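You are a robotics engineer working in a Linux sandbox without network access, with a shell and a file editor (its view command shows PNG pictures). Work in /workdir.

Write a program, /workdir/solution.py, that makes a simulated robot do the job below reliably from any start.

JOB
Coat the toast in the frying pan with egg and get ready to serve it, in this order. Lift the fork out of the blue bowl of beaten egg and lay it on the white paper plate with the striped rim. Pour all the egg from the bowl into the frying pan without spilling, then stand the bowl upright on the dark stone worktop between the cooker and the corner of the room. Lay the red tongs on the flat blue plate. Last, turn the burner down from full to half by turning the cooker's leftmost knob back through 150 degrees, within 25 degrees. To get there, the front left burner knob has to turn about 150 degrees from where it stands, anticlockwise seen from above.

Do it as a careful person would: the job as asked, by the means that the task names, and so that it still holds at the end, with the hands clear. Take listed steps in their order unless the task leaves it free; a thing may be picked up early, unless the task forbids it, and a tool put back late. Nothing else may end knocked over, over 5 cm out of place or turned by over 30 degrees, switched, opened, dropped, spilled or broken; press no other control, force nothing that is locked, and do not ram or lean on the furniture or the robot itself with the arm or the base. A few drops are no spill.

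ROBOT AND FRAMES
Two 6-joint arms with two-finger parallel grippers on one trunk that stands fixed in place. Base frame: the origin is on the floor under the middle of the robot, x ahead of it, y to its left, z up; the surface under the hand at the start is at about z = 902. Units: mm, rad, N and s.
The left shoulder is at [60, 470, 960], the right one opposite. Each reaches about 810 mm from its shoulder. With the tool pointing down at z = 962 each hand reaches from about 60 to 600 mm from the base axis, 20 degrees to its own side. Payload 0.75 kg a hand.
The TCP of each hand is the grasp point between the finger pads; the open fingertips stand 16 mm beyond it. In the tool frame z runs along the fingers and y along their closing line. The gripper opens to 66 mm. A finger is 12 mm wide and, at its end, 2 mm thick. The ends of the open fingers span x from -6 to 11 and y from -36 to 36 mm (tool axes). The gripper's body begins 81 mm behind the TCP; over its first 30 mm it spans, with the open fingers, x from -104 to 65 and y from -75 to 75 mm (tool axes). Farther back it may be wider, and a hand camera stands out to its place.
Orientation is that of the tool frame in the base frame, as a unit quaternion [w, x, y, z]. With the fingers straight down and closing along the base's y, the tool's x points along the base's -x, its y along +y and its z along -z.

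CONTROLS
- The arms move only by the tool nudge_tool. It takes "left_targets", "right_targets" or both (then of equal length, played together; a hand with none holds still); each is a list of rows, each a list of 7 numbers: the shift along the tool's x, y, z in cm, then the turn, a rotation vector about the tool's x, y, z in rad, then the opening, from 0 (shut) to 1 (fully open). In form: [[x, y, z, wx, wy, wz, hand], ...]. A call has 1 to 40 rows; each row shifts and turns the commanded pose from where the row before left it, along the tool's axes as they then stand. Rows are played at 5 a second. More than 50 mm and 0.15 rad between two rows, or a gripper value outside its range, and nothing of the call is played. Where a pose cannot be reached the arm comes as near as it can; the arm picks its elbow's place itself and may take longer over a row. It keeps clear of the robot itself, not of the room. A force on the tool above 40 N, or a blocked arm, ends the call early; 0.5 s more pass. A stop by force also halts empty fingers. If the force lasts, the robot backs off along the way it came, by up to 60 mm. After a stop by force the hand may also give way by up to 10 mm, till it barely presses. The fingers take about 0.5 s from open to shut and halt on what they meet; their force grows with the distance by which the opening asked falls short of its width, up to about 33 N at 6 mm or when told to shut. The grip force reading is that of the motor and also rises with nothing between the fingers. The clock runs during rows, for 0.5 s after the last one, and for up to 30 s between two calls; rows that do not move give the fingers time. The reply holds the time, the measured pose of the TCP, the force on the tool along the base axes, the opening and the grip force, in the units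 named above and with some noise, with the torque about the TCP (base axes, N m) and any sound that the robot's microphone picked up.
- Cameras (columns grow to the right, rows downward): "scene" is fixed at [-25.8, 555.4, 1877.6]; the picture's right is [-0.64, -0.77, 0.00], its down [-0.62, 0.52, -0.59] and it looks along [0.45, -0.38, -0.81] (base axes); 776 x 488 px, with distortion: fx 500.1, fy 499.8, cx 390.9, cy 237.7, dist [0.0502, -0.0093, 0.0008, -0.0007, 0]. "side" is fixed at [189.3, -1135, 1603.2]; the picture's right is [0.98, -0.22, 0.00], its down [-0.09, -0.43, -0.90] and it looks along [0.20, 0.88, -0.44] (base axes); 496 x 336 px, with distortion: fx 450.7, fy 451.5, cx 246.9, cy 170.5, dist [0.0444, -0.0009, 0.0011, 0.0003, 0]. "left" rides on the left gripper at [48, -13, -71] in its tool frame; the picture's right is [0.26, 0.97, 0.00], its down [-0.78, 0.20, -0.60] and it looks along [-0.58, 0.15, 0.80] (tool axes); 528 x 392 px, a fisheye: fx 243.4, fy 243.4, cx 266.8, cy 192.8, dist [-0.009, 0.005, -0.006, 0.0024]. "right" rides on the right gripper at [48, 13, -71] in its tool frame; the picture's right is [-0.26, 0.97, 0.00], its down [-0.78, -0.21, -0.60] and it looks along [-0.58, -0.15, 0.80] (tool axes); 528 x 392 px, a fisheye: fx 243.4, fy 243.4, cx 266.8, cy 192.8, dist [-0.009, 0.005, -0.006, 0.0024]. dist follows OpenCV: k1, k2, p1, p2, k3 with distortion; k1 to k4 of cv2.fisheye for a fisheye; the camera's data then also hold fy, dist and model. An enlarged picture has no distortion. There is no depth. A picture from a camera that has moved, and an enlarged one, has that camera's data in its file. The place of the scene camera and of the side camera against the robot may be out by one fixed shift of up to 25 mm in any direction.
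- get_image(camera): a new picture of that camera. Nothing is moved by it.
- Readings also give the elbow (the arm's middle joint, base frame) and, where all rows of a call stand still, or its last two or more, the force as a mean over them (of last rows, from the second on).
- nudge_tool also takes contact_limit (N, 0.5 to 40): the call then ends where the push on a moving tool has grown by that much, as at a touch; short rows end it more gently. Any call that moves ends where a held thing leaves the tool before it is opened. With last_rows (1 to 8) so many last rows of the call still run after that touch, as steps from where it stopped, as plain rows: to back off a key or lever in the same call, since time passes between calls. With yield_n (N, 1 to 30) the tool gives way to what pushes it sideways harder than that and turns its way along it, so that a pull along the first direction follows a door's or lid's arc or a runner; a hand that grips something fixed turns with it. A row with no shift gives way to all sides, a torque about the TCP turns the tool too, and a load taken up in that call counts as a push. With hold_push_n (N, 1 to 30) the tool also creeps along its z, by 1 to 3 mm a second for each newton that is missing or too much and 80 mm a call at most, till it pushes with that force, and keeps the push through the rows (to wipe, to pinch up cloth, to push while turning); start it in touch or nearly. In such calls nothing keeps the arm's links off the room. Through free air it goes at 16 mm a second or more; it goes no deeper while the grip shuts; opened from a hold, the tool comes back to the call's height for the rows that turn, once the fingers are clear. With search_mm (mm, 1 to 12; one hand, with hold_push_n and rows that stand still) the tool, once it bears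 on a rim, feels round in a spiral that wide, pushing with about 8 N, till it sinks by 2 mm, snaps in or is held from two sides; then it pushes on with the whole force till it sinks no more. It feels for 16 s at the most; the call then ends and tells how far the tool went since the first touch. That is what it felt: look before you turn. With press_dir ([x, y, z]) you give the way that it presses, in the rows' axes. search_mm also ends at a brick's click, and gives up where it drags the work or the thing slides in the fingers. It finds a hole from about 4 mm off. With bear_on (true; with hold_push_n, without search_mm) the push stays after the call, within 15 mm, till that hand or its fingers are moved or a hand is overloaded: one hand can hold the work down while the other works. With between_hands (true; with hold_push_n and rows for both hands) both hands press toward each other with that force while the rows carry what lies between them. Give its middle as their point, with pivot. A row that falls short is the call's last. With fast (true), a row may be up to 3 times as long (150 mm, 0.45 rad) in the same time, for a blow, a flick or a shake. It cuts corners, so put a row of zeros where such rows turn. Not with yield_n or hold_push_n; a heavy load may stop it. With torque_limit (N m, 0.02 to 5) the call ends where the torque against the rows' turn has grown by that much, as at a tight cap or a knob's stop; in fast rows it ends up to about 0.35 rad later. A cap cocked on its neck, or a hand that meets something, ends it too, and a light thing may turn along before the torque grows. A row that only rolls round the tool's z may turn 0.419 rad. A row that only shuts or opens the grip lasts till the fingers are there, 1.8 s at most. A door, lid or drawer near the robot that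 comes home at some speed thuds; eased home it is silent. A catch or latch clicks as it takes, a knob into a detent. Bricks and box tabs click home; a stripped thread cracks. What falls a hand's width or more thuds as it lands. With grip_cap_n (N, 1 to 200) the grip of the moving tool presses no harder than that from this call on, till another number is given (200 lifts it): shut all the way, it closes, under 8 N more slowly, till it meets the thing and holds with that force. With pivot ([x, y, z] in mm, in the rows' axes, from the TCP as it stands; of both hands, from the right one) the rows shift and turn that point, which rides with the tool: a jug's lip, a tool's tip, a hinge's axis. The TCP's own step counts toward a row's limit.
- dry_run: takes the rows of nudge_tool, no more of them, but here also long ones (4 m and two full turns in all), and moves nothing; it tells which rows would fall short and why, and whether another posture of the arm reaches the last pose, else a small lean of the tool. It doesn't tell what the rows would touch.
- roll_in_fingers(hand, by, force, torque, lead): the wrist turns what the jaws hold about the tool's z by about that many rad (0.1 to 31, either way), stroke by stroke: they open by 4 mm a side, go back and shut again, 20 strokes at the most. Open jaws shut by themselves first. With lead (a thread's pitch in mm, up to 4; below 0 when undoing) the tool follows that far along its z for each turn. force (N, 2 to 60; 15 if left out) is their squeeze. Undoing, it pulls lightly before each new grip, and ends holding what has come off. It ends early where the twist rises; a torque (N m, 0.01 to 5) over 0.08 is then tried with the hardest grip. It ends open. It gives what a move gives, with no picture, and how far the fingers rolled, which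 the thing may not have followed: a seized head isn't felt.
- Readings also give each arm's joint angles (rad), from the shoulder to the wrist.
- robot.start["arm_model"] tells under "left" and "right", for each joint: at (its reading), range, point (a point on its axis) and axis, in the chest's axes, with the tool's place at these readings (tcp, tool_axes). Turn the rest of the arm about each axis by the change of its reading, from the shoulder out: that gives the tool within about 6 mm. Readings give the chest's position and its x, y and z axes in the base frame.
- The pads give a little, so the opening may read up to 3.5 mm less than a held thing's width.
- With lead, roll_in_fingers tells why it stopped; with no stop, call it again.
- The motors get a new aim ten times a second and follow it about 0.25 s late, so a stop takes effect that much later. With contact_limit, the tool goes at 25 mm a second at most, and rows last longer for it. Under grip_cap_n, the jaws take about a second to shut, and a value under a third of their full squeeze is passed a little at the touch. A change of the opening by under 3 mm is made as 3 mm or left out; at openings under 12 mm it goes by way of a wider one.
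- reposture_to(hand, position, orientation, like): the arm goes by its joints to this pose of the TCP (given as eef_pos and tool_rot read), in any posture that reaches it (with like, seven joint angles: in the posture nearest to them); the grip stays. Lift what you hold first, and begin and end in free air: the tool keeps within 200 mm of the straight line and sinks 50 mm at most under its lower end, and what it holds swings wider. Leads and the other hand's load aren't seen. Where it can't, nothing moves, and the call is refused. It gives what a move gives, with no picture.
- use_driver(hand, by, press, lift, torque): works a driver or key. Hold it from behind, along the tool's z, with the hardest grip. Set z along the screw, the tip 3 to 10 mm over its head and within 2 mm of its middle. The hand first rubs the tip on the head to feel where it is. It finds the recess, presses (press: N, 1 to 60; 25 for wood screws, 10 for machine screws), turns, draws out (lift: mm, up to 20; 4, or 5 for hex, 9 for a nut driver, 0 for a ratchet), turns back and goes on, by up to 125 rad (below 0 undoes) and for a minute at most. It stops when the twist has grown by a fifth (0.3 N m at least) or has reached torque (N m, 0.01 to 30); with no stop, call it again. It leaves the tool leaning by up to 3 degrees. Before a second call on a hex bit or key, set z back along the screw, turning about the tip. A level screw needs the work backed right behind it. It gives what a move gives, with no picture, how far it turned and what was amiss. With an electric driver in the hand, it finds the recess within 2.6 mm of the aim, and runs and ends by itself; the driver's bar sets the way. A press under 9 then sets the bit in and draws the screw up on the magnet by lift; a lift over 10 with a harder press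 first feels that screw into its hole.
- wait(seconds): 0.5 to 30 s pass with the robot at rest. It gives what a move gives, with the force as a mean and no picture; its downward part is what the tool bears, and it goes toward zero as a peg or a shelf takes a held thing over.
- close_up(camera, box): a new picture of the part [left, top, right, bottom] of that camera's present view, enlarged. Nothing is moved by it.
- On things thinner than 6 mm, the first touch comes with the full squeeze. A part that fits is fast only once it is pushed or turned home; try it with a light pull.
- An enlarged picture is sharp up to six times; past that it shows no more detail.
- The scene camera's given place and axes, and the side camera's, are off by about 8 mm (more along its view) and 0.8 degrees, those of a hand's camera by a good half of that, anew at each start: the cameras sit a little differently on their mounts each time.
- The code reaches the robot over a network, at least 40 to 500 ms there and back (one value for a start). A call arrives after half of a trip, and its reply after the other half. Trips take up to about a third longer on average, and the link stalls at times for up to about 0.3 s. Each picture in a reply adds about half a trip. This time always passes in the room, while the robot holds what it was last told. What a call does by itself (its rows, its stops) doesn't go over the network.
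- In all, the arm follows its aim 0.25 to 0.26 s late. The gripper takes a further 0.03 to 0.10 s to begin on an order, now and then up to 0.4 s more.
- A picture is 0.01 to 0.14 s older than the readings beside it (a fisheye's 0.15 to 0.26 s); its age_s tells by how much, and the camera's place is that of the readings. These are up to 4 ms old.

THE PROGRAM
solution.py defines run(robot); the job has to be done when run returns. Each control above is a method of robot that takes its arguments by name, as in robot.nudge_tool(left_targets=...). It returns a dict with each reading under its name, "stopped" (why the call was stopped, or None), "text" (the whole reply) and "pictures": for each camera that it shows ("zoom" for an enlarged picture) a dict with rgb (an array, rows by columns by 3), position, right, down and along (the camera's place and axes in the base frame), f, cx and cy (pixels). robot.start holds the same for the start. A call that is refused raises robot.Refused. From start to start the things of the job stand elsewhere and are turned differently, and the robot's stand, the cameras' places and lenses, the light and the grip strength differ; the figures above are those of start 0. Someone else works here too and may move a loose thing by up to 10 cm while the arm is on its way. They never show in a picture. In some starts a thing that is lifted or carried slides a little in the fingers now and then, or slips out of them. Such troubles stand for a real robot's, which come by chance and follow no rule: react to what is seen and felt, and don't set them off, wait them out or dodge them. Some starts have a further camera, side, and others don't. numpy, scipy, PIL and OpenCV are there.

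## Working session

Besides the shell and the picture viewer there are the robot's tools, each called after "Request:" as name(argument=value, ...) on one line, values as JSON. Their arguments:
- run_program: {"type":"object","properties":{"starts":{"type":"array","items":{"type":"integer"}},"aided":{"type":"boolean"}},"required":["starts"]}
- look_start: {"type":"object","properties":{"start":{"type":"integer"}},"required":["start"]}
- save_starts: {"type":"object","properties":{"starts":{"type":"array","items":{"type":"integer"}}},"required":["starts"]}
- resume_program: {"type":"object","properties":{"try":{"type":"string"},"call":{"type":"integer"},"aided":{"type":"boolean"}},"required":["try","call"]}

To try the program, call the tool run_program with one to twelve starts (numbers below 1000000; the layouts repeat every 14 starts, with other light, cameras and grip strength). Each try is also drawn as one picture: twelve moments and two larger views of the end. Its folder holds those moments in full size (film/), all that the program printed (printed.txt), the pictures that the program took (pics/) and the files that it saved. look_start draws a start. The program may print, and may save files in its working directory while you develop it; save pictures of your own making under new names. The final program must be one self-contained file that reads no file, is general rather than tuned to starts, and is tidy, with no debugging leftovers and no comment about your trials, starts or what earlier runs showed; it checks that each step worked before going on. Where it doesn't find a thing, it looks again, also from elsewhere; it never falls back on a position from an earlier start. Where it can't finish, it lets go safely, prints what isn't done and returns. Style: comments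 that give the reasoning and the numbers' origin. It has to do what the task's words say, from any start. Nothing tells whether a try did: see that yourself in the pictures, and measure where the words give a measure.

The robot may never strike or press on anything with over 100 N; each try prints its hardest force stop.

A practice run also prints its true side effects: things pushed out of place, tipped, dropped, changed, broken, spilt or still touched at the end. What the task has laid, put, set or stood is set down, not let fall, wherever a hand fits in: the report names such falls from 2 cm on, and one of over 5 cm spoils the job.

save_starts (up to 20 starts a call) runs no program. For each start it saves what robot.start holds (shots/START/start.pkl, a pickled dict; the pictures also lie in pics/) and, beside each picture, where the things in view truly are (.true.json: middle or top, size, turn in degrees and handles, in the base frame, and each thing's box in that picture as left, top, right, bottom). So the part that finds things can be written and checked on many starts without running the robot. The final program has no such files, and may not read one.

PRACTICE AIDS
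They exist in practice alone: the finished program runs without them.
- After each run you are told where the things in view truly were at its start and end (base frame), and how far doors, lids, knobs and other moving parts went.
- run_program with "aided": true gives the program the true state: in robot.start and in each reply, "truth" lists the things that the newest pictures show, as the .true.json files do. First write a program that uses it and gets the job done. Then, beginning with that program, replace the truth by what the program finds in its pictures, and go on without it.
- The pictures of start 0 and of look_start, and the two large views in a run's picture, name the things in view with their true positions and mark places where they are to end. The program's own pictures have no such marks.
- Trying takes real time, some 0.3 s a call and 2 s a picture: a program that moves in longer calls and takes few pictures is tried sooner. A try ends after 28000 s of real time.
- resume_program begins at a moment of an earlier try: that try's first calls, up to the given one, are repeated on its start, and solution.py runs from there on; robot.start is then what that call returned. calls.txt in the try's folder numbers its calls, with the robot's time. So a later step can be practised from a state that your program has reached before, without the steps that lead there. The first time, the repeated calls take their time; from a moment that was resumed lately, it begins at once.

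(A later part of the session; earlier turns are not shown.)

```bash
cd /workdir; cat dev/main.py
```

```text
# ---------------------------------------------------------------- taking and putting down

def take(arm, pose, held, in_place):
    """From HOVER above: come down on a thing, shut the fingers and lift it a little. Says whether it came along.

    Twice on the way, last with the fingertips just above it, in_place(view) tells whether it is still there. If the
    fingers land on something all the same, the soft joints leave the hand hanging above its aim.
    """
    if not in_place(arm.look()):
        return False
    arm.opening = held.opening
    arm.move([raised(pose, 35)], speed=80)
    arm.settle()
    if in_place(arm.look()) and not arm.follow([pose], speed=50, free=False) and arm.pose[0][2] < pose[0][2] + 9:
        arm.settle()
        arm.grip(0.0, rows=3)
        if held.widths[0] < arm.width < held.widths[1]:
            held.taken_at, arm.held = pose, held
            arm.move([raised(pose, 20)], speed=40)
            return True
        arm.grip(held.opening, rows=2)
    SAY('TAKE FAILED')  #DEV
    arm.move([raised(pose, HOVER)], speed=80)
    return False


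def put_down(arm, pose, opening):
    """Lower the held thing until it rests, with the tool at about this pose; let go, rise, and tell where."""
    arm.move([raised(pose, 15)], speed=70)
    arm.settle()
    # The aim lies 5 mm too deep, so that the thing surely rests; the soft joints make some 7 N of that.
    arm.follow([raised(pose, -5)], speed=25, free=False)
    arm.check_grip()
    where, arm.held = arm.load[0], None
    arm.grip(opening, rows=2)
    arm.move([raised(pose, HOVER)], speed=80)
    return where


def seek_fork(arm, room, near, fallen):
    """Find the fork as it usually lies, in the bowl or on its plate; or, if it has fallen, wherever and however."""
    def spot(view, near):
        if level_gap(near, room.paper.at) < level_gap(near, room.bowl.at):
            room.paper = find_paper_plate(view, room.top, room.paper.at, 130) or room.paper
            return find_fork(view, room, at_height(room.paper.at, room.top + 17), 40)
        room.bowl = find_bowl(view, room.top, room.bowl.at, 130) or room.bowl
        return find_fork(view, room, at_height(room.bowl.at, room.top + FORK_H), 49)

    if not fallen:
        with suppress(Failed):
            return look_for(arm, room, "fork", spot, near, 190)
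    arm.opening, views = FULL_OPEN, []
    for earlier in room.first_views:
        travel(arm, room, earlier.tool, speed=200, spin=0.7)
        views.append(arm.look())
    room.bowl = best_of(find_bowl(view, room.top, room.bowl.at, 130) for view in views) or room.bowl
    room.paper = best_of(find_paper_plate(view, room.top, room.paper.at, 130) for view in views) or room.paper
    fork = find_fallen_fork(views, room, near)
    SAY('fallen fork', near, fork, find_fallen_fork.debug[1:], [t for t in views[-1].truth or [] if 'fork' in str(t)])  #DEV
    if not fork:
        return look_for(arm, room, "fork", spot, near, 190)
    fork.kind = FALLEN_FORK
    if not fork.propped:
        # On its back its handle lies on the ground, so the fingertips go right down; a dish's floor adds 5 mm.
        in_dish = min(level_gap(fork.at, dish.at) for dish in (room.bowl, room.paper)) < PAPER_R
        fork.at[2], fork.pitch = room.top + 10 + 5 * in_dish, 0.0
    return fork


def seek_tongs(arm, room, near, fallen):
    """Find the tongs on their plate, or else on the cooker; fallen or not, they lie flat."""
    def spot(view, near):
        tongs = None
        if level_gap(near, room.plate.at) < 150:
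            room.plate = find_blue_plate(view, room.top, room.plate.at, 130) or room.plate
            tongs = find_tongs(view, at_height(room.plate.at, room.top + TONGS_H + TONGS_UP), 60)
        return tongs or find_tongs(view, at_height(near, room.top + TONGS_H), 160)

    return look_for(arm, room, "tongs", spot, near, 270)


# The long things.
# height: of the gripped part above the worktop. grips: along them from the middle, the first at their balance.
# depth: from the TCP down to the gripped part. opening and release: 9 mm a side more than their width there.
# widths: between which the shut fingers read when they hold them.
# on_plate: their pose there, from the plate's middle. The tongs span their plate's rim. The fork would slide off
# its plate's slope, so it lies with the tines on the floor and the handle on the rim.
FORK = SimpleNamespace(
    name="fork", seek=seek_fork, find=find_fork, plate="paper", find_plate=find_paper_plate,
    height=FORK_H, grips=[0], depth=5.0, opening=30.0, release=30.0, widths=(1, 24),
    on_plate=(np.array([-17.0, 0, 6]), Ry(rad(4))),
    points=np.array([[u, s * np.interp(u, *FORK_SHAPE), -28] for u in range(-68, 69, 17) for s in (-1, 1)]))
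# A fallen fork is found less exactly, and its middle may be on the bowl's rim.
FALLEN_FORK = SimpleNamespace(**{**vars(FORK), "find": None, "grips": [0, -15, 15, -30, 30], "opening": 42.0})
TONGS = SimpleNamespace(
    name="tongs", seek=seek_tongs, find=lambda view, room, *where: find_tongs(view, *where),
    plate="plate", find_plate=find_blue_plate,
    height=TONGS_H, grips=[-30, -55, -80], depth=8.0, opening=58.0, release=58.0, widths=(7, 40),
    on_plate=(TONGS_UP * UP, np.eye(3)), points=box_points(range(-140, 141, 40), (-25, 25), [-15]))


def pick_up(arm, room, kind, thing):
    """Take a long thing, unless it is no longer where it was seen; says whether it did."""
    def in_place(view):
        if not kind.find:  # one picture can't tell; the fingers' opening will
            return True
        now = kind.find(view, room, thing.at, 30, thing.yaw)
        SAY('in place', now)  #DEV
        # The fingers hide one end, so these pictures tell the place across the thing better than along it.
        return now and abs((now.at - thing.at) @ level(thing.yaw + np.pi / 2)) < 7

    grip = best_grip(arm, room, kind, thing, getattr(room, kind.plate))
    SAY('grip', grip[0])  #DEV
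    pose = compose(lying(thing), grip)
    travel(arm, room, raised(pose, HOVER), gap=25)
    return take(arm, pose, Thing(grip=grip, points=kind.points, opening=kind.opening, widths=kind.widths), in_place)


def put_on_plate(arm, room, kind):
    """Carry the held thing over its plate, follow the plate if that was moved, and lay it down. Returns where."""
    grip = arm.held.grip
    for _ in range(4):
        plate = getattr(room, kind.plate)
        cost, pose = best_lay(arm, room, kind, grip, plate, arm.load)
        SAY('lay', cost, pose and np.degrees(heading(pose[1][:, 0])))  #DEV
        if cost == np.inf:
            break
        travel(arm, room, raised(compose(pose, grip), 50), gap=25)
        seen = kind.find_plate(arm.look(), room.top, plate.at, 130) or look_past_load(arm, room, kind, plate)
        SAY('plate', seen)  #DEV
        if not seen:
            break
        setattr(room, kind.plate, seen)
        if level_gap(seen.at, plate.at) < 20:
            pose = compose((pose[0] + at_height(seen.at - plate.at, 0), pose[1]), grip)
            return put_down(arm, pose, kind.release)
    return put_back(arm, room)  # to be taken anew, with a grip that suits the plate's new place


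def look_past_load(arm, room, kind, plate):
    """The shut fingers hide much of the picture, so look from higher up with the plate well to one side of them."""
    p, R = arm.pose
    for side in (-1, 1):
        travel(arm, room, drawn_in(arm, (plate.at - R @ [-25, 90 * side, 190], R)))
        seen = kind.find_plate(arm.look(), room.top, plate.at, 150)
        SAY('plate from above', seen)  #DEV
        if seen:
            break
    travel(arm, room, (p, R), gap=25)
    return seen


def put_back(arm, room):
    travel(arm, room, raised(arm.held.taken_at, HOVER), gap=25, speed=80, spin=0.3)
    return put_down(arm, arm.held.taken_at, arm.held.opening)


def lay_on_plate(arm, room, kind, near):
    """Take the thing and lay it on its plate, again if need be, until it is seen to lie there."""
    laid = fallen = False  # what has merely fallen onto the plate is taken up and set down properly
    for tries_left in range(7, -1, -1):
        thing = kind.seek(arm, room, near, fallen)
        if laid and level_gap(thing.at, getattr(room, kind.plate).at) < 48:  # about half the plate's radius
            return
        if not tries_left:
            raise Failed(f"the {kind.name} won't stay on the plate")
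        near = thing.at
        try:
            if pick_up(arm, room, thing.kind or kind, thing):
                near, laid, fallen = at_height(put_on_plate(arm, room, thing.kind or kind), near[2]), True, False
        except Slipped as slip:
            near, laid, fallen = at_height(slip.args[0], near[2]), False, True
            SAY('slipped', near)  #DEV


# ---------------------------------------------------------------- the steps

def survey(left, right, room):
    """Calibrate both arms and find the things, each in the pictures of the arm that is to work there."""
    for arm in left, right:
        if DROP == 'fork' and arm is right: break  #DEV
        views = get_bearings(arm, room)
        ahead = np.array([520, -200 * arm.chain.mirror, 0])  # the middle of what the arm reaches

        def sight(name, find):
            return first_sight(arm, room, views, name, lambda view: find(view, room.top, ahead, 480))

        if arm is left:
            room.bowl = sight("bowl", find_bowl)
            room.top = room.bowl.at[2] - BOWL_H
            room.paper, room.pan = sight("paper plate", find_paper_plate), sight("pan", find_pan)
            room.first_views, room.first_paper = views[:len(ROUND)], room.paper
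            room.butter = best_of(find_butter(view, room.paper) for view in views)
            SAY('butter', room.butter)  #DEV
            room.handle = first_sight(arm, room, views, "pan's handle", lambda view: find_handle([view], room.pan))
            look_at_knob(arm, room)
            park(arm, room)
        else:
            room.plate = sight("blue plate", find_blue_plate)
            room.tongs = first_sight(arm, room, views, "tongs",
                                     lambda view: find_tongs(view, at_height(room.plate.at, room.top + TONGS_H), 280))


def find_bowl_again(arm, room):
    room.bowl = look_for(arm, room, "bowl", lambda view, near: find_bowl(view, room.top, near, 150), room.bowl.at, 200)


def lay_fork(left, right, room):
    find_bowl_again(left, room)
    room.top = room.bowl.at[2] - BOWL_H
    lay_on_plate(left, room, FORK, at_height(room.bowl.at, room.top + FORK_H))


def lift_bowl(arm, room):
    def in_place(view):
        now = bowl_roughly(view, room.top, room.bowl.at, 40)
        SAY('bowl now', now)  #DEV
        return now is not None and level_gap(now, room.bowl.at) < 13

    for _ in range(5):
        find_bowl_again(arm, room)
        yaw, grip = best_rim_grip(arm, room)
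        pose, ears = compose((room.bowl.at, Rz(yaw)), grip), room.bowl.ears - yaw
        travel(arm, room, raised(pose, HOVER), gap=25)
        held = Thing(grip=grip, points=bowl_points(ears), ears=ears, opening=36.0, widths=(1.5, 9))
        if take(arm, pose, held, in_place):
            room.bowl = None
            return
    raise Failed("the bowl can't be gripped")


def watch_pan(arm, room, aside=0.0):
    """Put the right camera where it sees the pan and what is held over it, with the hand 250 mm from both."""
    travel(arm, room, viewpoint(arm, room.pan.at + 40 * UP, 350, rad(25) + aside, rad(40)))
    return arm.look()


def check_seat(arm):
    """See how the bowl sits in the fingers, and take that as the grip. Says whether it has turned there."""
    grip = seat_of_bowl(arm.look(), arm.held.grip)
    SAY('seat', grip is not None, getattr(seat_of_bowl, 'debug', None))  #DEV
    turned = grip is not None and apart(grip, arm.held.grip)[1] > rad(4)  # the fit is good to about 2 degrees
    if turned:
        arm.held.grip = grip
    return turned


def carry_to_pan(left, right, room):
    """Bring the bowl level to where the pour starts, until neither the pan nor the grip is seen to have changed."""
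    check_seat(left)
    for aside in 0.0, 0.0, -0.4, 0.3, 0.0:
        held, bowl = left.held, left.load
        cost, pour = best_pour(left, room, held.grip, held.ears, pours_for(left, room, held.grip),
                               (at_height(bowl[0], room.top + BOWL_H + HOVER), Rz(heading(bowl[1][:, 0]))))
        SAY('pour', cost, pour and (np.degrees(pour[:2]), pour[2]))  #DEV
        if cost == np.inf:
            return None
        start = pour_pose(left, room, held.grip, held.points, pour, 0.0)[0]
        travel(left, room, compose(start, held.grip), gap=24, speed=70, spin=0.3)  # slowly: the egg mustn't slop
        left.settle(5)
        view = watch_pan(right, room, aside) if aside else right.look()
        turned, pan = check_seat(left), find_pan(view, room.top, room.pan.at, 130)
        SAY('pan', pan)  #DEV
        if pan and level_gap(pan.at, room.pan.at) > 15:
            room.pan, room.handle = pan, find_handle([view], pan, room.handle) or room.handle
        elif pan and not turned:
            return pour
    raise Failed("the pan is not to be seen")


def tip_bowl(arm, room, pour):
    """Tip the bowl about its lip, let it run out, and tip it back."""
    def poses(tilts):
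        return [compose(pour_pose(arm, room, arm.held.grip, arm.held.points, pour, tilt)[0], arm.held.grip)
                for tilt in tilts]

    tilts = np.linspace(0, LAST_TILT, 19)
    if DRY: tilts = tilts / 12  #DEV
    # In stages, so that the joints' lag and the bowl's seat are learned afresh; the slow pace keeps the stream thin.
    for stage in np.array_split(tilts[1:], 5):
        arm.move(poses(stage), speed=60, spin=0.16, rest=0)
        check_seat(arm)
    arm.move(poses(tilts[-1:]), speed=60, spin=0.16, rest=10)
    arm.move(poses(tilts[-2::-2]), speed=100, spin=0.5)
    check_seat(arm)


def find_pan_again(arm, room):
    room.pan = look_for(arm, room, "pan", lambda view, near: find_pan(view, room.top, near, 150), room.pan.at, 280)


def agree_on_pan(left, right, room):
    """Both cameras look at the pan; what they differ by is how far the right arm's frame is off from the left's."""
    for aside in 0.0, -0.4, 0.3:
        find_pan_again(left, room)
        view = watch_pan(right, room, aside)
        pan = find_pan(view, room.top, room.pan.at, 150)
        SAY('right sees pan', pan)  #DEV
        if pan and norm(pan.at - room.pan.at) < 25:
            right.chain.shift = right.chain.shift + room.pan.at - pan.at
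            room.handle = find_handle([view], pan, room.handle) or room.handle
            return
    raise Failed("the cameras don't agree on the pan")


def bowl_near(room, place):
    room.bowl = Thing(at=at_height(place, room.top + BOWL_H), ears=0.0)


def pour_egg(left, right, room):
    """Pour until the bowl's floor is seen bare and the pan's floor yellow round the toast."""
    agree_on_pan(left, right, room)
    for _ in range(4):
        try:
            if not left.held:
                lift_bowl(left, room)
            pour = carry_to_pan(left, right, room)
            if not pour:  # the pan was moved to where this grip doesn't reach
                stand_bowl(left, right, room)
                continue
            tip_bowl(left, room, pour)
        except Slipped as slip:
            bowl_near(room, slip.args[0])
            continue
        in_bowl = egg_share(left.look(), compose(left.load, (-50 * UP, np.eye(3))), 0, 76)
        in_pan = egg_share(right.look(), (at_height(room.pan.at, room.top + 12), np.eye(3)), 74, 94)
        SAY('egg', in_bowl, in_pan)  #DEV
        if DRY: return  #DEV
        if in_bowl < 0.1 and in_pan > 0.2:
            return
    raise Failed("the egg isn't all in the pan")


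def stand_bowl(left, right, room):
    """Stand the bowl on the worktop, again if need be, until its rim is seen there, level and at its height."""
    for _ in range(3):
        try:
            if not left.held:
                lift_bowl(left, room)
            pose = compose(best_stand(left, room), left.held.grip)
            SAY('stand', compose(pose, invert(left.held.grip))[0])  #DEV
            travel(left, room, raised(pose, 50), gap=24, speed=90, spin=0.4)
            if check_seat(left):
                pose = compose(best_stand(left, room), left.held.grip)
                travel(left, room, raised(pose, 50), gap=24, speed=90, spin=0.4)
            bowl_near(room, put_down(left, pose, left.held.opening))
        except Slipped as slip:
            bowl_near(room, slip.args[0])
        find_bowl_again(left, room)
        if room.bowl.at[1] > room.knob.at[1] + STONE_FROM + FOOT_R and abs(room.bowl.at[2] - room.top - BOWL_H) < 10:
            return
    raise Failed("the bowl doesn't stand on the worktop")


def lay_tongs(left, right, room):
    lay_on_plate(right, room, TONGS, room.tongs.at)
    park(right, room)


def turn_knob(left, right, room):
    """Turn the knob by 150 degrees, and correct until its pointer is seen within 12 of that."""
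    find_pan_again(left, room)  # its handle is close to the knob
    look_at_knob(left, room)
    target = room.knob.pointer + rad(150)
    for _ in range(4):
        poses = best_turn(left, room, wrap(target - room.knob.pointer))
        travel(left, room, poses[0], gap=20)
        left.opening = KNOB_OPENING
        for pose in poses[2:4]:
            left.move([pose], speed=60)
            left.settle()
        left.grip(0.0, rows=3)
        if 8 < left.width < 24:  # else the fingers have missed the bar, or hold the round base
            left.follow(poses[4:-3], spin=0.5, free=False)
            way_out = [(left.pose[0] - back * left.pose[1][:, 2], left.pose[1]) for back in (25, 100)]
        else:
            way_out = poses[2::-1]
        left.grip(KNOB_OPENING, rows=2)
        left.move(way_out, speed=80)
        look_at_knob(left, room)
        if abs(wrap(target - room.knob.pointer)) < rad(12):
            return
    if abs(wrap(target - room.knob.pointer)) > rad(20):
        raise Failed("the knob doesn't follow the fingers")


STEPS = [("finding the things", survey), ("laying the fork on the paper plate", lay_fork),
         ("pouring the egg into the pan", pour_egg), ("standing the bowl on the worktop", stand_bowl),
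         ("laying the tongs on the blue plate", lay_tongs), ("turning the burner down", turn_knob)]


def let_go(arm, room):
    """Put back whatever the hand still holds, and take the hand out of the way."""
    if arm.held:
        put_back(arm, room)
    if room.handle:
        park(arm, room)


def run(robot):
    left, right, room = Arm(robot, "left"), Arm(robot, "right"), Room()
    for number, (name, step) in enumerate(STEPS):
        try:
            SAY('STEP', name)  #DEV
            step(left, right, room)
            if DROP and step is lay_fork: return DROP == 'fork' or lay_tongs(left, right, room)  #DEV
        except (Failed, Slipped, robot.Refused) as trouble:
            print(f"Stopped while {name}: {trouble}.")
            print("Not done:", "; ".join(name for name, _ in STEPS[number:]))
            break
    for arm in left, right:
        try:
            let_go(arm, room)
        except (Failed, Slipped, robot.Refused) as trouble:
            print(f"The {arm.side} hand could not be taken clear: {trouble}")
_play = Arm.play; _dropped = set()  #DEV
def _drop_play(arm, rows, **k):  #DEV
    if DROP and arm.held and not hasattr(arm.held, 'ears') and arm.side not in _dropped and len(rows) > 8:  #DEV
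        _dropped.add(arm.side); n = 2 + int(4 * (abs(arm.robot.start['left_ft_force'][0] * 7.3 + arm.robot.start['right_ft_force'][2] * 3.1 + arm.chain.mirror * .2) % 1))  #DEV
        _play(arm, rows[:n] + [r[:6] + [0.3 + 0.4 * (arm.side == 'right')] for r in rows[n:n + 2]], **k); _play(arm, [STILL + [0.0]] * 3); SAY('DROP', n, arm.load[0]); return 'dropped'  #DEV
    return _play(arm, rows, **k)  #DEV
Arm.play = _drop_play  #DEV
_run = run  #DEV
def run(robot):  #DEV
    try: _run(robot)  #DEV
    except Exception: traceback.print_exc()  #DEV
    finally: DUMP()  #DEV
```

```bash
cd /workdir; cat dev/p3_see.py
```

```text
# ---------------------------------------------------------------- finding things

def plane_grid(centre, half, step, axes=np.eye(3)):
    """A square grid of points round centre in the plane of the first two axes; rows go along the first."""
    s = np.arange(-half, half + step / 2, step)
    return centre + s[:, None, None] * axes[:, 0] + s[None, :, None] * axes[:, 1]


def mean_under(image, kernel, least=0.5):
    """At each cell, the mean of the seen cells under the kernel; NaN where less than a share of them is seen."""
    kernel = (kernel / kernel.sum()).astype(np.float32)
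    seen = cv2.filter2D(np.isfinite(image).astype(np.float32), -1, kernel, borderType=cv2.BORDER_CONSTANT)
    total = cv2.filter2D(np.nan_to_num(image).astype(np.float32), -1, kernel, borderType=cv2.BORDER_CONSTANT)
    return np.where(seen > least, total / np.maximum(seen, 1e-3), np.nan)


def ring_kernel(inner, outer, step):
    r = norm(plane_grid(np.zeros(3), step * np.ceil(outer / step), step), axis=2)
    return (r >= inner) & (r <= outer)


def best_cell(score, grid):
    score = np.nan_to_num(score, nan=-9)
    cell = np.unravel_index(score.argmax(), score.shape)
    return score[cell], grid[cell]


def edge_rays(view, layer, points, outward, reach, least, in_sight=1.0):
    """For each point, the ray to where the layer falls most steeply within reach along outward; NaN if nowhere.

    Also tells at which points the given share of that stretch is in sight.
    """
    offsets = np.linspace(-reach - 2, reach + 2, int(4 * reach) + 9)  # half-millimetre steps
    profile = view.sample(points[:, None] + offsets[:, None] * outward[:, None], layer)
    fall = ndimage.gaussian_filter1d(np.nan_to_num(profile[:, :-4] - profile[:, 4:]), 1.0, axis=1)
    k = np.clip(fall.argmax(1), 1, fall.shape[1] - 2)
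    before, peak, after = (fall[np.arange(len(k)), k + d] for d in (-1, 0, 1))
    shift = offsets[k + 2] + 0.25 * np.clip((before - after) / np.minimum(before - 2 * peak + after, -1e-9), -1, 1)
    seen = np.isfinite(profile).mean(1) >= in_sight
    rays = unit(points + shift[:, None] * outward - view.C)
    return np.where((seen & (peak > least))[:, None], rays, np.nan), seen


def fit_ring(view, layer, centre, radius, least=0.03, give=15.0, far_side=False):
    """Fit a level round rim to the edges in a picture; its height may stray by about give.

    Returns its centre, the share of the rim that is in sight, and the share of that which lies on an edge.
    """
    outward, first = level(np.arange(0, 2 * np.pi, rad(2))), centre

    def miss(c):
        return norm(view.C + rays * ((c[2] - view.C[2]) / rays[:, 2:]) - c, axis=1) - radius

    for reach in (14, 8, 4, 3):
        points = centre + radius * outward
        rays, seen = edge_rays(view, layer, points, outward, reach, least)
        if far_side:  # on the near side the wall shows below the rim and makes the outline
            seen &= (unit(view.C - points) * outward).sum(1) < 0.1
        rays = rays[seen & np.isfinite(rays[:, 0])]
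        if len(rays) < 20:
            return centre, seen.mean(), 0.0
        centre = least_squares(lambda c: np.r_[np.arcsinh(miss(c) / (reach / 6)), (c - first) / [100, 100, give]],
                               centre, loss="cauchy").x
    return centre, seen.mean(), (np.abs(miss(centre)) < 1.5).sum() / seen.sum()


# Sizes as the hand cameras measure them; heights are above the worktop.
BOWL_R, BOWL_H, EAR_R, EAR_SPREAD = 95.0, 57.0, 120.0, rad(22)
PAPER_R, PAPER_H = 84.0, 12.0
PLATE_R, PLATE_H = 100.0, 18.0
PAN_R, PAN_H, TOAST_H = 124.0, 53.0, 18.0
# The middle line of the pan's handle: distances from the pan's middle, and heights. It is 30 wide and 20 thick.
HANDLE = ([PAN_R, 180, 215, 250, 290], [46, 57, 67, 70, 63])
FORK_H, TONGS_H, TONGS_UP = 22.0, 15.0, 14.0  # where they are gripped; what the blue plate adds to that
# Half the fork's width along its length, from the end of the handle to the tines.
FORK_SHAPE = ([-68, -60, -36, -10, 10, 15, 30, 68], [4, 7, 5.5, 3.7, 2.7, 3.3, 10.5, 10])
FORK_ARCH = ([-68, 15, 68], [-17, 4, -17])  # likewise its height, as it lies with the tines down


class Thing(SimpleNamespace):
    """What was seen of a thing: its place (at), how well it matched (score) and whatever else its finder tells."""
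    pitch, kind = 0.0, None  # a fallen fork may lie aslant, and is handled in a way of its own


def search_grid(near, span, size, z, step):
    """A level grid that holds a thing of the given size anywhere within span of near, and where it may lie."""
    grid = plane_grid(at_height(near, z), step * np.ceil((span + size) / step), step)
    return grid, np.where(norm(grid[..., :2] - near[:2], axis=2) <= span, 0.0, np.nan)


def bowl_roughly(view, top, near, span):
    """The middle of the bowl's blue rim to some 5 mm, even from so near that the fingers hide half of it; or None."""
    grid, allowed = search_grid(near, span, 120, top + BOWL_H, 4)
    blue = view.sample(grid, "blue").clip(0, 0.2)
    score = mean_under(blue, ring_kernel(84, 93, 4), 0.4) - mean_under(blue, ring_kernel(100, 116, 4), 0.3)
    score, centre = best_cell(score + allowed, grid)
    return centre if score > 0.05 else None


def find_bowl(view, top, near, span):
    """The bowl; at is the rim's middle, ears the heading of the line through its two ears."""
    centre = bowl_roughly(view, top, near, span)
    if centre is None:
        return None
    centre, in_sight, on_edge = fit_ring(view, "b-r", centre, BOWL_R, far_side=True)
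    if in_sight < 0.25 or on_edge < 0.4 or abs(centre[2] - top - BOWL_H) > 30:  # the ears take a quarter of the rim
        return None
    angles = np.arange(0, 2 * np.pi, rad(2))
    outward = level(angles)
    beyond = view.sample(centre - [0, 0, 4] + outward[:, None] * np.arange(102, 109)[:, None], "blue")
    vote = np.nan_to_num(beyond.clip(0.02, 0.1).mean(1) - 0.06)
    vote[(unit(view.C - centre - BOWL_R * outward) * outward).sum(1) > 0.3] = 0  # the wall shows there
    on_ear = np.clip(1 + (EAR_SPREAD - np.abs(wrap(angles[:90, None] - angles, np.pi))) / rad(5), 0, 2) - 1
    return Thing(at=centre, score=in_sight * on_edge / norm(view.C - centre), ears=angles[(on_ear @ vote).argmax()])


def find_paper_plate(view, top, near, span):
    """The paper plate: white in the middle, striped round it, dark beyond."""
    grid, allowed = search_grid(near, span, 105, top + PAPER_H, 2)
    white = view.sample(grid, "white")
    stripes = np.abs(white - mean_under(white, np.ones((7, 7))))
    score = mean_under(white, ring_kernel(0, 55, 2), 0.25) - mean_under(white, ring_kernel(92, 104, 2), 0.25)
    score = np.minimum(score, 6 * mean_under(stripes, ring_kernel(68, 78, 2), 0.25))
    score, centre = best_cell(score + allowed, grid)
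    if score < 0.25:
        return None
    centre, in_sight, on_edge = fit_ring(view, "light", centre, PAPER_R, give=6)
    if in_sight < 0.25 or on_edge < 0.6:
        return None
    return Thing(at=centre, score=in_sight * on_edge / norm(view.C - centre))


def find_butter(view, plate):
    """The pale yellow pat of butter on the paper plate; offset is from the plate's middle."""
    grid, allowed = search_grid(plate.at, 45, 14, plate.at[2] - 4, 2)
    yellow = mean_under(view.sample(grid, "yellow"), ring_kernel(0, 11, 2)) + allowed
    score, centre = best_cell(yellow - np.nanmedian(np.r_[yellow.ravel(), 0]), grid)
    return Thing(offset=centre - plate.at, score=unit(view.C - centre)[2]) if score > 0.02 else None


def find_blue_plate(view, top, near, span):
    grid, allowed = search_grid(near, span, 125, top + PLATE_H, 4)
    blue = view.sample(grid, "blue").clip(0, 0.15)
    score = mean_under(blue, ring_kernel(50, 96, 4), 0.15) - mean_under(blue, ring_kernel(104, 122, 4), 0.15)
    score, centre = best_cell(score + allowed, grid)
    if score < 0.06:
        return None
    centre, in_sight, on_edge = fit_ring(view, "b-r", centre, PLATE_R, give=6)
    if in_sight < 0.15 or on_edge < 0.7 or abs(centre[2] - top - PLATE_H) > 20:  # the bowl's rim is 40 mm higher
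        return None
    return Thing(at=centre, score=in_sight * on_edge / norm(view.C - centre))


def find_pan(view, top, near, span):
    """The pan by its rim's light edge, sought round the golden toast and, as egg may hide that, round near."""
    grid, allowed = search_grid(near, span, 110, top + TOAST_H, 4)
    golden = view.sample(grid, "golden").clip(0, 0.15) * (view.sample(grid, "light") > 0.3)
    score = mean_under(golden, ring_kernel(0, 50, 4), 0.6) - 2 * mean_under(golden, ring_kernel(78, 104, 4), 0.4)
    rims = []
    for middle in best_cell(score + allowed, grid)[1], near:
        grid, allowed = search_grid(middle, 50, 135, top + PAN_H, 2)
        light = np.log(view.sample(grid, "light").clip(0, 0.4) + 0.04)
        rim, beyond, wall = (mean_under(light, ring_kernel(r, r + 4, 2), 0.4) for r in (119, 126, 108))
        rims.append(best_cell(np.minimum(rim - beyond, 2 * (rim - wall) + 0.1) + allowed, grid))
    contrast, centre = max(rims, key=lambda rim: rim[0])
    centre, in_sight, on_edge = fit_ring(view, "light", centre, PAN_R, least=0.01, give=4)
    if in_sight < 0.4 or contrast * on_edge < 0.13 or abs(centre[2] - top - PAN_H) > 20:
        return None
    return Thing(at=centre, score=in_sight * on_edge / norm(view.C - centre))


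def handle_line(pan, headings, along):
    """Points on the middle line of the pan's handle, were it at these headings."""
    rise = np.interp(along, *HANDLE) - PAN_H
    return pan.at + level(np.asarray(headings))[..., None, :] * along[:, None] + UP * rise[:, None]


def find_handle(views, pan, before=None):
    """The heading of the pan's handle, a bar that is redder than both its flanks; near the one before, if given."""
    angles = np.arange(0, 2 * np.pi, rad(0.5))
    line, aside = handle_line(pan, angles, np.arange(140, 280, 4.0)) + 4 * UP, level(angles + np.pi / 2)[:, None]
    total, seen = 0, 0
    for view in views:
        left, middle, right = (view.sample(line + s * aside, "b-r") for s in (-24, 0, 24))
        ridge = np.clip((np.minimum(left, right) - middle) / 0.12, -1, 1)
        total, seen = total + np.nan_to_num(ridge), seen + np.isfinite(ridge)
    wood = ndimage.gaussian_filter1d((total / np.maximum(seen, 1)).mean(1), 4, mode="wrap")
    if before:
        wood[np.abs(wrap(angles - before.yaw)) > rad(40)] = 0
    find_handle.debug = wood  #DEV
    return Thing(yaw=angles[wood.argmax()], score=wood.max()) if wood.max() > 0.3 else None


def match_outline(image, grid, allowed, step, length, distance_outside, yaw=None):
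    """The place and heading at which a shape best covers the image's high values and has low ones round it.

    Hidden parts count for nothing until they make up over a third of the shape. With yaw, only headings within
    11 degrees of it are tried.
    """
    u, v = plane_grid(np.zeros(3), step * np.ceil(length / step), step)[..., :2].transpose(2, 0, 1)
    seen, image = np.isfinite(image).astype(np.float32), np.nan_to_num(image).astype(np.float32)

    def mean(weights):
        total, share = (cv2.filter2D(layer, -1, (weights / weights.sum()).astype(np.float32),
                                     borderType=cv2.BORDER_CONSTANT) for layer in (image, seen))
        return total / np.maximum(share, 0.65)

    def at_heading(a):
        d = distance_outside(u * np.cos(a) + v * np.sin(a), v * np.cos(a) - u * np.sin(a))
        inside, flank = np.clip(0.5 - d / step, 0, 1), np.clip(3 - np.abs(d - 4), 0, 1)
        return (*best_cell(mean(inside) - mean(flank) + allowed, grid), a)

    headings = rad(np.arange(0, 360, 4)) if yaw is None else yaw + rad(np.arange(-8, 9, 4))
    rough = max(map(at_heading, headings), key=lambda m: m[0])
    return max(map(at_heading, rough[2] + rad(np.arange(-3, 4))), key=lambda m: m[0])


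def covered(view, grid, centre, radius):
    """Which cells of a grid lie in line with a level disc, as the camera sees them."""
    crossing = view.C + (grid - view.C) * (centre[2] - view.C[2]) / (grid[..., 2:] - view.C[2])
    return level_gap(crossing, centre) < radius


def steel_in_bowl(view, grid, bowl):
    """From 0 to 1, how little each cell looks like the egg or like the bowl's wall."""
    inside = covered(view, grid, bowl.at, BOWL_R - 7)
    yellow, blue = (view.sample(grid, name) for name in ("yellow", "blue"))
    egg, wall = (np.nanpercentile(np.r_[colour[inside & (colour > 0.04)], 0.1], 50) for colour in (yellow, blue))
    odd = np.clip(1.6 - 2 * np.maximum(yellow / egg, 1.5 * blue / wall), 0, 1)
    odd[view.sample(grid, "white") > 0.72] *= 0.35  # a lamp's streak has the fork's shape, but is bright all over
    return np.where(inside, odd, np.nan)


def steel_on_paper(view, grid, paper):
    """From 0 to 1, how much fine detail each cell of the plate has: steel mirrors any shade, but never an even one."""
    floor = covered(view, grid, paper.at - 5 * UP, 59)  # inside the stripes
    light = np.where(floor, view.sample(grid, "r+g"), np.nan)  # without blue, the butter is as light as the plate
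    filled = np.nan_to_num(np.where(np.isnan(light), mean_under(light, np.ones((15, 15)), 0.02), light))
    detail = np.abs(ndimage.gaussian_filter(filled, 0.7) - ndimage.gaussian_filter(filled, 2.5))
    odd = np.clip(detail / (0.03 + 0.04 * np.nanmedian(np.r_[light.ravel(), 1])), 0, 1)
    # Closing fills the fork between its edges; the blur above has widened it by 3 mm.
    odd = cv2.morphologyEx(odd, cv2.MORPH_CLOSE, ring_kernel(0, 5, 1).astype(np.uint8))
    return np.where(np.isnan(light), np.nan, cv2.erode(odd, ring_kernel(0, 3, 1).astype(np.uint8)))


def find_fork(view, room, near, span, yaw=None):
    """The fork by its outline, in the bowl or on its plate; at is its middle, yaw the heading of its tines."""
    grid, allowed = search_grid(near, span, 80, near[2], 1)
    if level_gap(near, room.bowl.at) < level_gap(near, room.paper.at):
        steel, first, last, least = steel_in_bowl(view, grid, room.bowl), -34, 44, 0.55  # both ends are sunk in egg
    else:
        steel, first, last, least = steel_on_paper(view, grid, room.paper), -66, 64, 0.3

    def outside(u, v):
        return np.where((u < first) | (u > last), 99, np.abs(v) - np.interp(u, *FORK_SHAPE))

    score, centre, tines = match_outline(steel, grid, allowed, 1, 78, outside, yaw)
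    find_fork.debug = score, centre, tines; find_fork.all = getattr(find_fork, 'all', [])[-2:] + [(round(score, 2), centre, round(np.degrees(tines)))]; find_fork.map = steel  #DEV
    return Thing(at=centre, score=score, yaw=tines) if score > least else None


def stray_steel(view, earlier, room):
    """From 0 to 1 for each pixel, how much it looks like steel that a picture from the same place didn't show.

    The egg's middle and the plate's floor are plain enough to do without that picture. The dishes' rims are left
    out, since a falling fork may shift them.
    """
    rows, columns = np.indices(view.rgb.shape[:2])
    rays = view.bearings(np.dstack([columns, rows])).reshape(*rows.shape, 3) @ view.R.T
    ground = view.C + rays * (room.top + 15 - view.C[2]) / np.minimum(rays[..., 2:], -0.1)
    now, before = (ndimage.gaussian_filter(v.sample(ground, "light"), 0.7) for v in (view, earlier))
    low, high = ndimage.minimum_filter(before, 5), ndimage.maximum_filter(before, 5)  # the two fit within 2 pixels
    steel = np.clip(np.maximum(now - high, low - now) / 0.06 - 0.3, 0, 1)  # well above the grain
    steel[level_gap(ground, room.bowl.at) < 70] = 1
    # On its edge the fork is too thin to change the egg's colour, but it shows as a dark line.
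    around = ndimage.grey_closing(np.nan_to_num(now), 7)
    line = ndimage.grey_dilation(np.nan_to_num(np.clip((around - now) / (0.1 * around + 0.02) - 0.5, 0, 1)), 3)
    odd = steel_in_bowl(view, ground, room.bowl)
    rim = ndimage.maximum_filter(np.fmax(view.sample(ground, "blue"), earlier.sample(ground, "blue")) > 0.08, 3)
    steel *= np.where(np.isnan(odd), np.where(rim, np.nan, 1),
                      np.maximum(ndimage.grey_opening(np.nan_to_num(odd), 4), line))
    streak = ndimage.grey_opening(view.sample(ground, "white") > 0.72, 9)  # of a lamp: white, and wider than the fork
    steel[ndimage.maximum_filter(streak, 7) & np.isfinite(odd)] = np.nan
    for paper in room.first_paper, room.paper:
        steel[covered(view, ground, paper.at, PAPER_R + 4) & ~covered(view, ground, room.bowl.at, BOWL_R)] = np.nan
    steel = np.fmax(steel, steel_on_paper(view, ground, room.paper))
    solid = ndimage.grey_closing(np.nan_to_num(steel), 4)  # joins the tines
    return np.where(np.isnan(steel + now), np.nan, solid).astype(np.float32)


def find_fallen_fork(views, room, near):
    """The fork in any pose, from the first round's pictures taken again.

    Each point in space is rated by the share of pictures that show stray steel there. The fork's pose is the one
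    that covers most of that with none beside it, and in which it could rest. It is sought by ever finer random trials.
    """
    corner, along, chance = at_height(near - 200, room.top), np.linspace(-64, 64, 33), np.random.default_rng(0)
    space = corner + 2.0 * np.indices((200, 200, 48)).transpose(1, 2, 3, 0)
    for view, before in zip(views, room.first_views):
        view.layers["steel"] = stray_steel(view, before, room)
    votes = np.array([view.sample(space.reshape(200, -1, 3), "steel") for view in views])
    share = (np.nansum(votes, 0) / np.maximum(np.isfinite(votes).sum(0), 4)).reshape(space.shape[:3])
    half_width, arch = (np.interp(along, *outline)[:, None] for outline in (FORK_SHAPE, FORK_ARCH))

    def spine(forks):  # a fork is its middle, the way of its tines and the way of its arch
        way = unit(forks[:, None, 3:6])
        across = unit(np.cross(forks[:, None, 6:], way))
        return forks[:, None, :3] + along[:, None] * way + arch * np.cross(way, across), across

    def on_both_sides(points, offset):
        return sum(ndimage.map_coordinates(share, (points + s * offset - corner).T / 2, order=1).T for s in (-1, 1)) / 2

    def rating(forks):
        (points, across), aside = spine(forks), unit(np.cross(UP, forks[:, None, 3:6]))
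        z, edge = points[..., 2] - room.top, np.abs(half_width * across)[..., 2]
        in_bowl = level_gap(points, room.bowl.at) < 80
        # What is sunk in the egg, some 14 mm deep, can't show; it counts like a faint sighting.
        shown = np.where(in_bowl & (z + edge < 14), 0.15, on_both_sides(points, (half_width - 2) * across))
        shown -= on_both_sides(points, (half_width + 7) * aside)
        in_solid = (z - edge < 4 * in_bowl - 5) | room.on_bowl_wall(points, 4) & (z < BOWL_H - 6)
        # Each half rests on something: the ground, the plate or the bowl's rim. Being propped up is the rarer case.
        slack = np.where(level_gap(points, room.paper.at) < PAPER_R, 18, 9)
        gap = (z - (BOWL_H - 3) * room.on_bowl_wall(points, 10) - slack).clip(0)
        afloat = gap[:, along <= 0].min(1) + gap[:, along >= 0].min(1) + 2.5 * (z.max(1) > 45)
        too_far = (level_gap(forks[:, :3], near) - 110).clip(0)  # for a bounce, and for the hand's run-on
        return shown.mean(1) - in_solid.sum(1) / 20 - afloat / 50 - too_far / 400

    ridge = (share - ndimage.uniform_filter(share, (15, 15, 1))).ravel()
    seeds = space.reshape(-1, 3)[chance.choice(ridge.argsort()[-2000:], 60000)]
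    ways, arches = chance.normal(size=(2, *seeds.shape))
    forks = np.c_[0 * seeds, 60 * unit(ways * [1, 1, 0.3]), 20 * unit(arches)]
    forks[:, :3] = seeds - spine(forks)[0][np.arange(len(seeds)), chance.choice(len(along), len(seeds))]
    for spread in 8, 8, 8, 4, 4, 4, 2, 2, 1:
        forks = forks[rating(forks).argsort()[-100:]]
        forks = np.vstack([forks, np.repeat(forks, 100, 0) + spread * chance.normal(size=(100 * len(forks), 9))])
    best = forks[[rating(forks).argmax()]]
    score, points = rating(best)[0], spine(best)[0][0]
    find_fallen_fork.debug = share, best[0], score  #DEV
    if score < 0.1:
        return None
    # The fingers close across the handle, which on its edge heads 14 degrees off the line between the ends.
    return Thing(at=best[0, :3], yaw=heading(best[0, :3] - points[0]), pitch=-np.arcsin(unit(best[0, 3:6])[2]),
                 score=score, propped=points[:, 2].max() > room.top + 45)


def find_tongs(view, near, span, yaw=None):
    """The tongs as a red V; at is the middle of its axis, yaw the heading of its tips."""
    grid, allowed = search_grid(near, span, 160, near[2], 2)
    red = (view.sample(grid, "red") / 0.25).clip(0, 1)

    def outside(u, v):  # the legs spread by 0.107 mm a mm, and are bare steel from 36 to 81
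        leg = np.abs(np.abs(v) - 20 - 0.107 * u) - 3
        return np.where((np.abs(u) > 150) | (np.abs(u - 58) < 17), 99, np.maximum.reduce(
            [leg, np.abs(u) - 136, 22 - np.abs(u - 58)]))

    score, centre, yaw = match_outline(red, grid, allowed, 2, 150, outside, yaw)
    find_tongs.debug = score, centre, yaw  #DEV
    return Thing(at=centre, score=score, yaw=yaw) if score > 0.35 else None


def egg_share(view, pose, inner, outer):
    """The share of yellow on what is seen of a ring at this pose; NaN if too little of it is seen."""
    grid = plane_grid(np.zeros(3), outer, 2.0)
    yellow = view.sample(placed(pose, grid), "yellow")[ring_kernel(inner, outer, 2.0)]
    seen = np.isfinite(yellow)
    return (yellow[seen] > 0.15).mean() if seen.mean() > 0.1 else np.nan


# The bowl's own frame: origin in the middle of its rim, z up, x towards the grip. Its rim is turned down outside.
BOWL_RINGS = (91, 0), (BOWL_R, -10), (78, -BOWL_H)


def seat_of_bowl(view, grip):
    """The tool's pose in the held bowl's frame, by the rim's outline in the holding hand's picture; or None.

    The bowl can turn about the fingertips in any way, but shift only a little.
    """
    outward, pin = level(np.arange(0, 2 * np.pi, rad(3))), grip[0]
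    rings = np.array([r * outward + z * UP for r, z in BOWL_RINGS[:2]])
    x, spread = np.zeros(6), np.array([1, 1, 2, 0.2, 0.2, 0.2])

    def bowl(x):
        return compose(compose(view.tool, invert(grip)), (pin + x[:3] - turn(x[3:]) @ pin, turn(x[3:])))

    def miss(x):
        to_point = placed(bowl(x), outline) - view.C
        return ((to_point - rays * norm(to_point, axis=1)[:, None]) * across).sum(1)

    for reach in (30, 16, 8, 4):
        sight = unit(placed(bowl(x), rings) - view.C)
        across = unit(np.cross(np.cross(UP, outward) @ bowl(x)[1].T, -sight[0]))
        across *= np.sign((across * (outward @ bowl(x)[1].T)).sum(1))[:, None]
        outline = rings[(sight * across).sum(2).argmax(0), np.arange(len(outward))]  # the outer of the two rings
        rays, seen = edge_rays(view, "deep blue", placed(bowl(x), outline), across, reach, 0.03, in_sight=0.5)
        good = np.isfinite(rays[:, 0])
        if good.sum() < 20:
            return None
        outline, rays, across = outline[good], rays[good], across[good]
        x = least_squares(lambda x: np.r_[np.arcsinh(miss(x) / (reach / 4)), x / spread], x, x_scale=spread,
                          loss="cauchy").x
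    seat_of_bowl.debug = x[:3], np.degrees(x[3:]), (np.abs(miss(x)) < 1.5).sum(), seen.sum()  #DEV
    # An ear takes up to a third of the arc in sight.
    return compose(invert(bowl(x)), view.tool) if (np.abs(miss(x)) < 1.5).sum() > 0.55 * seen.sum() else None


# The knob's own frame: origin where its axis meets the sloping panel, x up the slope, z out of the panel.
# The marks round it, measured in close-ups: the lamp, the dot of the burner's sign, "HI", "2" and "5".
PANEL = Ry(rad(-25))
MARKS = np.array([[-37.6, -42.1, 1], [38.9, 21.3, 0], [26.8, -22.7, 0], [-17.4, 29.4, 0], [-33.7, -6.7, 0]])
LAMP_H, BAR_H = -39.0, 30.0  # the lamp above the worktop; the top of the knob's bar above the panel


def find_lamp(view, top, near, span):
    """The cooker's red lamp, 10 mm wide, which glows between the two left knobs while a burner is on."""
    grid, allowed = search_grid(near, span, 20, top + LAMP_H, 2)
    glow = view.sample(grid, "red").clip(0, 0.06) / 0.06 * view.sample(grid, "light").clip(0, 0.6) / 0.6
    round_it = cv2.dilate(np.nan_to_num(glow), ring_kernel(11, 16, 2).astype(np.uint8))
    score, centre = best_cell(mean_under(glow, ring_kernel(0, 4.5, 2)) - round_it + allowed, grid)
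    return Thing(at=centre, score=score) if score > 0.45 else None


def find_knob(view, near):
    """The leftmost knob by the marks round it: its frame (at, axes) and the angle of its white pointer."""
    x, spread = np.zeros(6), np.array([30, 30, 15, 0.02, 0.02, 0.1])

    def miss(x):
        to_mark = near + x[:3] + MARKS @ (turn(x[3:]) @ PANEL).T - view.C
        return to_mark - rays * norm(to_mark, axis=1)[:, None]

    for reach in (7, 4, 3):
        at, axes, rays = near + x[:3], turn(x[3:]) @ PANEL, []
        for mark in MARKS:
            grid = plane_grid(at + axes @ mark, reach + 8, 0.25, axes)
            white = view.sample(grid, "white")
            white = np.nan_to_num(white, nan=np.nanmin(np.r_[white.ravel(), 1]))
            blob = ndimage.gaussian_filter(white, 10) - ndimage.gaussian_filter(white, 20)
            rays.append(unit(best_cell(blob[32:-32, 32:-32], grid[32:-32, 32:-32])[1] - view.C))
        x = least_squares(lambda x: np.r_[miss(x).ravel() / (reach / 8), x / spread], x, x_scale=spread,
                          loss="cauchy").x
    find_knob.debug=(miss(x)@axes,x)  #DEV
    if (norm(miss(x), axis=1) < 1.0).sum() < 4:
        return None
    at, axes = near + x[:3], turn(x[3:]) @ PANEL
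    angles = np.arange(0, 2 * np.pi, rad(1))
    line = level(angles)[:, None] * np.arange(10, 18.0)[:, None] + BAR_H * UP  # the pointer runs from 8 to 19 mm
    left, middle, right = (view.sample(at + (line + s * level(angles + np.pi / 2)[:, None]) @ axes.T, "white")
                           for s in (3, 0, -3))
    stroke = np.nan_to_num(middle - np.maximum(left, right))
    stroke = ndimage.gaussian_filter1d(np.median(stroke, axis=1), 3, mode="wrap")
    if stroke.max() < 0.1:
        return None
    return Thing(at=at, axes=axes, pointer=angles[stroke.argmax()], score=stroke.max())
```

```bash
cd /workdir; cat /tmp/t15.py; time python3 /tmp/t15.py
```

```text
exec(open('/tmp/t11.py').read().split("def prep")[0])
def one(job):
    run,k=job; views,early,room,near,t=cases(run)[k]
    if not t: return '',1
    room.bowl=best_of(find_bowl(v,room.top,room.bowl.at,130) for v in views) or room.bowl
    room.first_views=early; room.first_paper=room.paper; room.paper=best_of(find_paper_plate(v,room.top,room.paper.at,130) for v in views) or room.paper
    find_fallen_fork(views,room,near); _,f,s=find_fallen_fork.debug
    w=unit(f[3:6]); b=unit(np.cross(np.cross(w,f[6:]),w)); c=f[:3]-6.5*b
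    R=Rz(rad(t['yaw'])); e=R.T@(c-t['centre']); dy=np.degrees(wrap(heading(w)-rad(t['yaw'])))
    good=abs(e[0])<18 and abs(e[1])<9 and abs(dy)<14
    return f"{run}_{k} {s:.2f} e={e.round(0)} dy={dy:.0f} pitch={-np.degrees(np.arcsin(w[2])):.0f} tilt={np.degrees(np.arccos(b[2])):.0f}/{t['tilt']} r={level_gap(np.array(t['centre']),room.bowl.at):.0f} {'' if good else 'BAD'}",good
if __name__=='__main__':
    jobs=[]
    for f in sorted(glob.glob('runs/*/trace.txt')):
        n=open(f).read().count('> fallen fork'); jobs+=[(f.split('/')[1],k) for k in range(min(n,2))]
    with Pool(2) as p: R=p.map(one,jobs,1)
    for r in R:
        if not r[1] or r[0] and float(r[0].split()[1])<0.42: print(r[0])
    print(sum(r[1] for r in R),len(R))
018_start20_0 0.28 e=[12. -6.  1.] dy=14 pitch=-12 tilt=149/169 r=24 
018_start24_1 0.35 e=[-49.  55. -32.] dy=-165 pitch=-1 tilt=80/27 r=99 BAD
019_start16_0 0.39 e=[-1.  1.  2.] dy=-2 pitch=-3 tilt=3/1 r=165 
019_start30_0 0.30 e=[ -8. -12.  -3.] dy=-4 pitch=-3 tilt=102/0 r=159 BAD
019_start30_1 0.30 e=[ -8. -12.  -0.] dy=-2 pitch=-4 tilt=95/0 r=158 BAD
020_start37_0 0.29 e=[11. -1. -2.] dy=-4 pitch=-6 tilt=120/169 r=23 
020_start37_1 0.30 e=[11.  1. -1.] dy=-7 pitch=-6 tilt=105/169 r=13 
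021_start34_0 0.28 e=[10.  8.  5.] dy=-6 pitch=-9 tilt=144/169 r=17 
021_start34_1 0.27 e=[ 20. -20.   5.] dy=34 pitch=-8 tilt=110/169 r=17 BAD
021_start37_0 0.28 e=[ -85. -122.    1.] dy=64 pitch=2 tilt=121/87 r=151 BAD
023_start40_0 0.25 e=[-94. 258.   3.] dy=68 pitch=18 tilt=157/131 r=44 BAD
023_start40_1 0.38 e=[ 4. -3. -2.] dy=1 pitch=-6 tilt=108/131 r=43 
41 47
real	4m11.932s
user	7m32.682s
sys	0m29.562s
```

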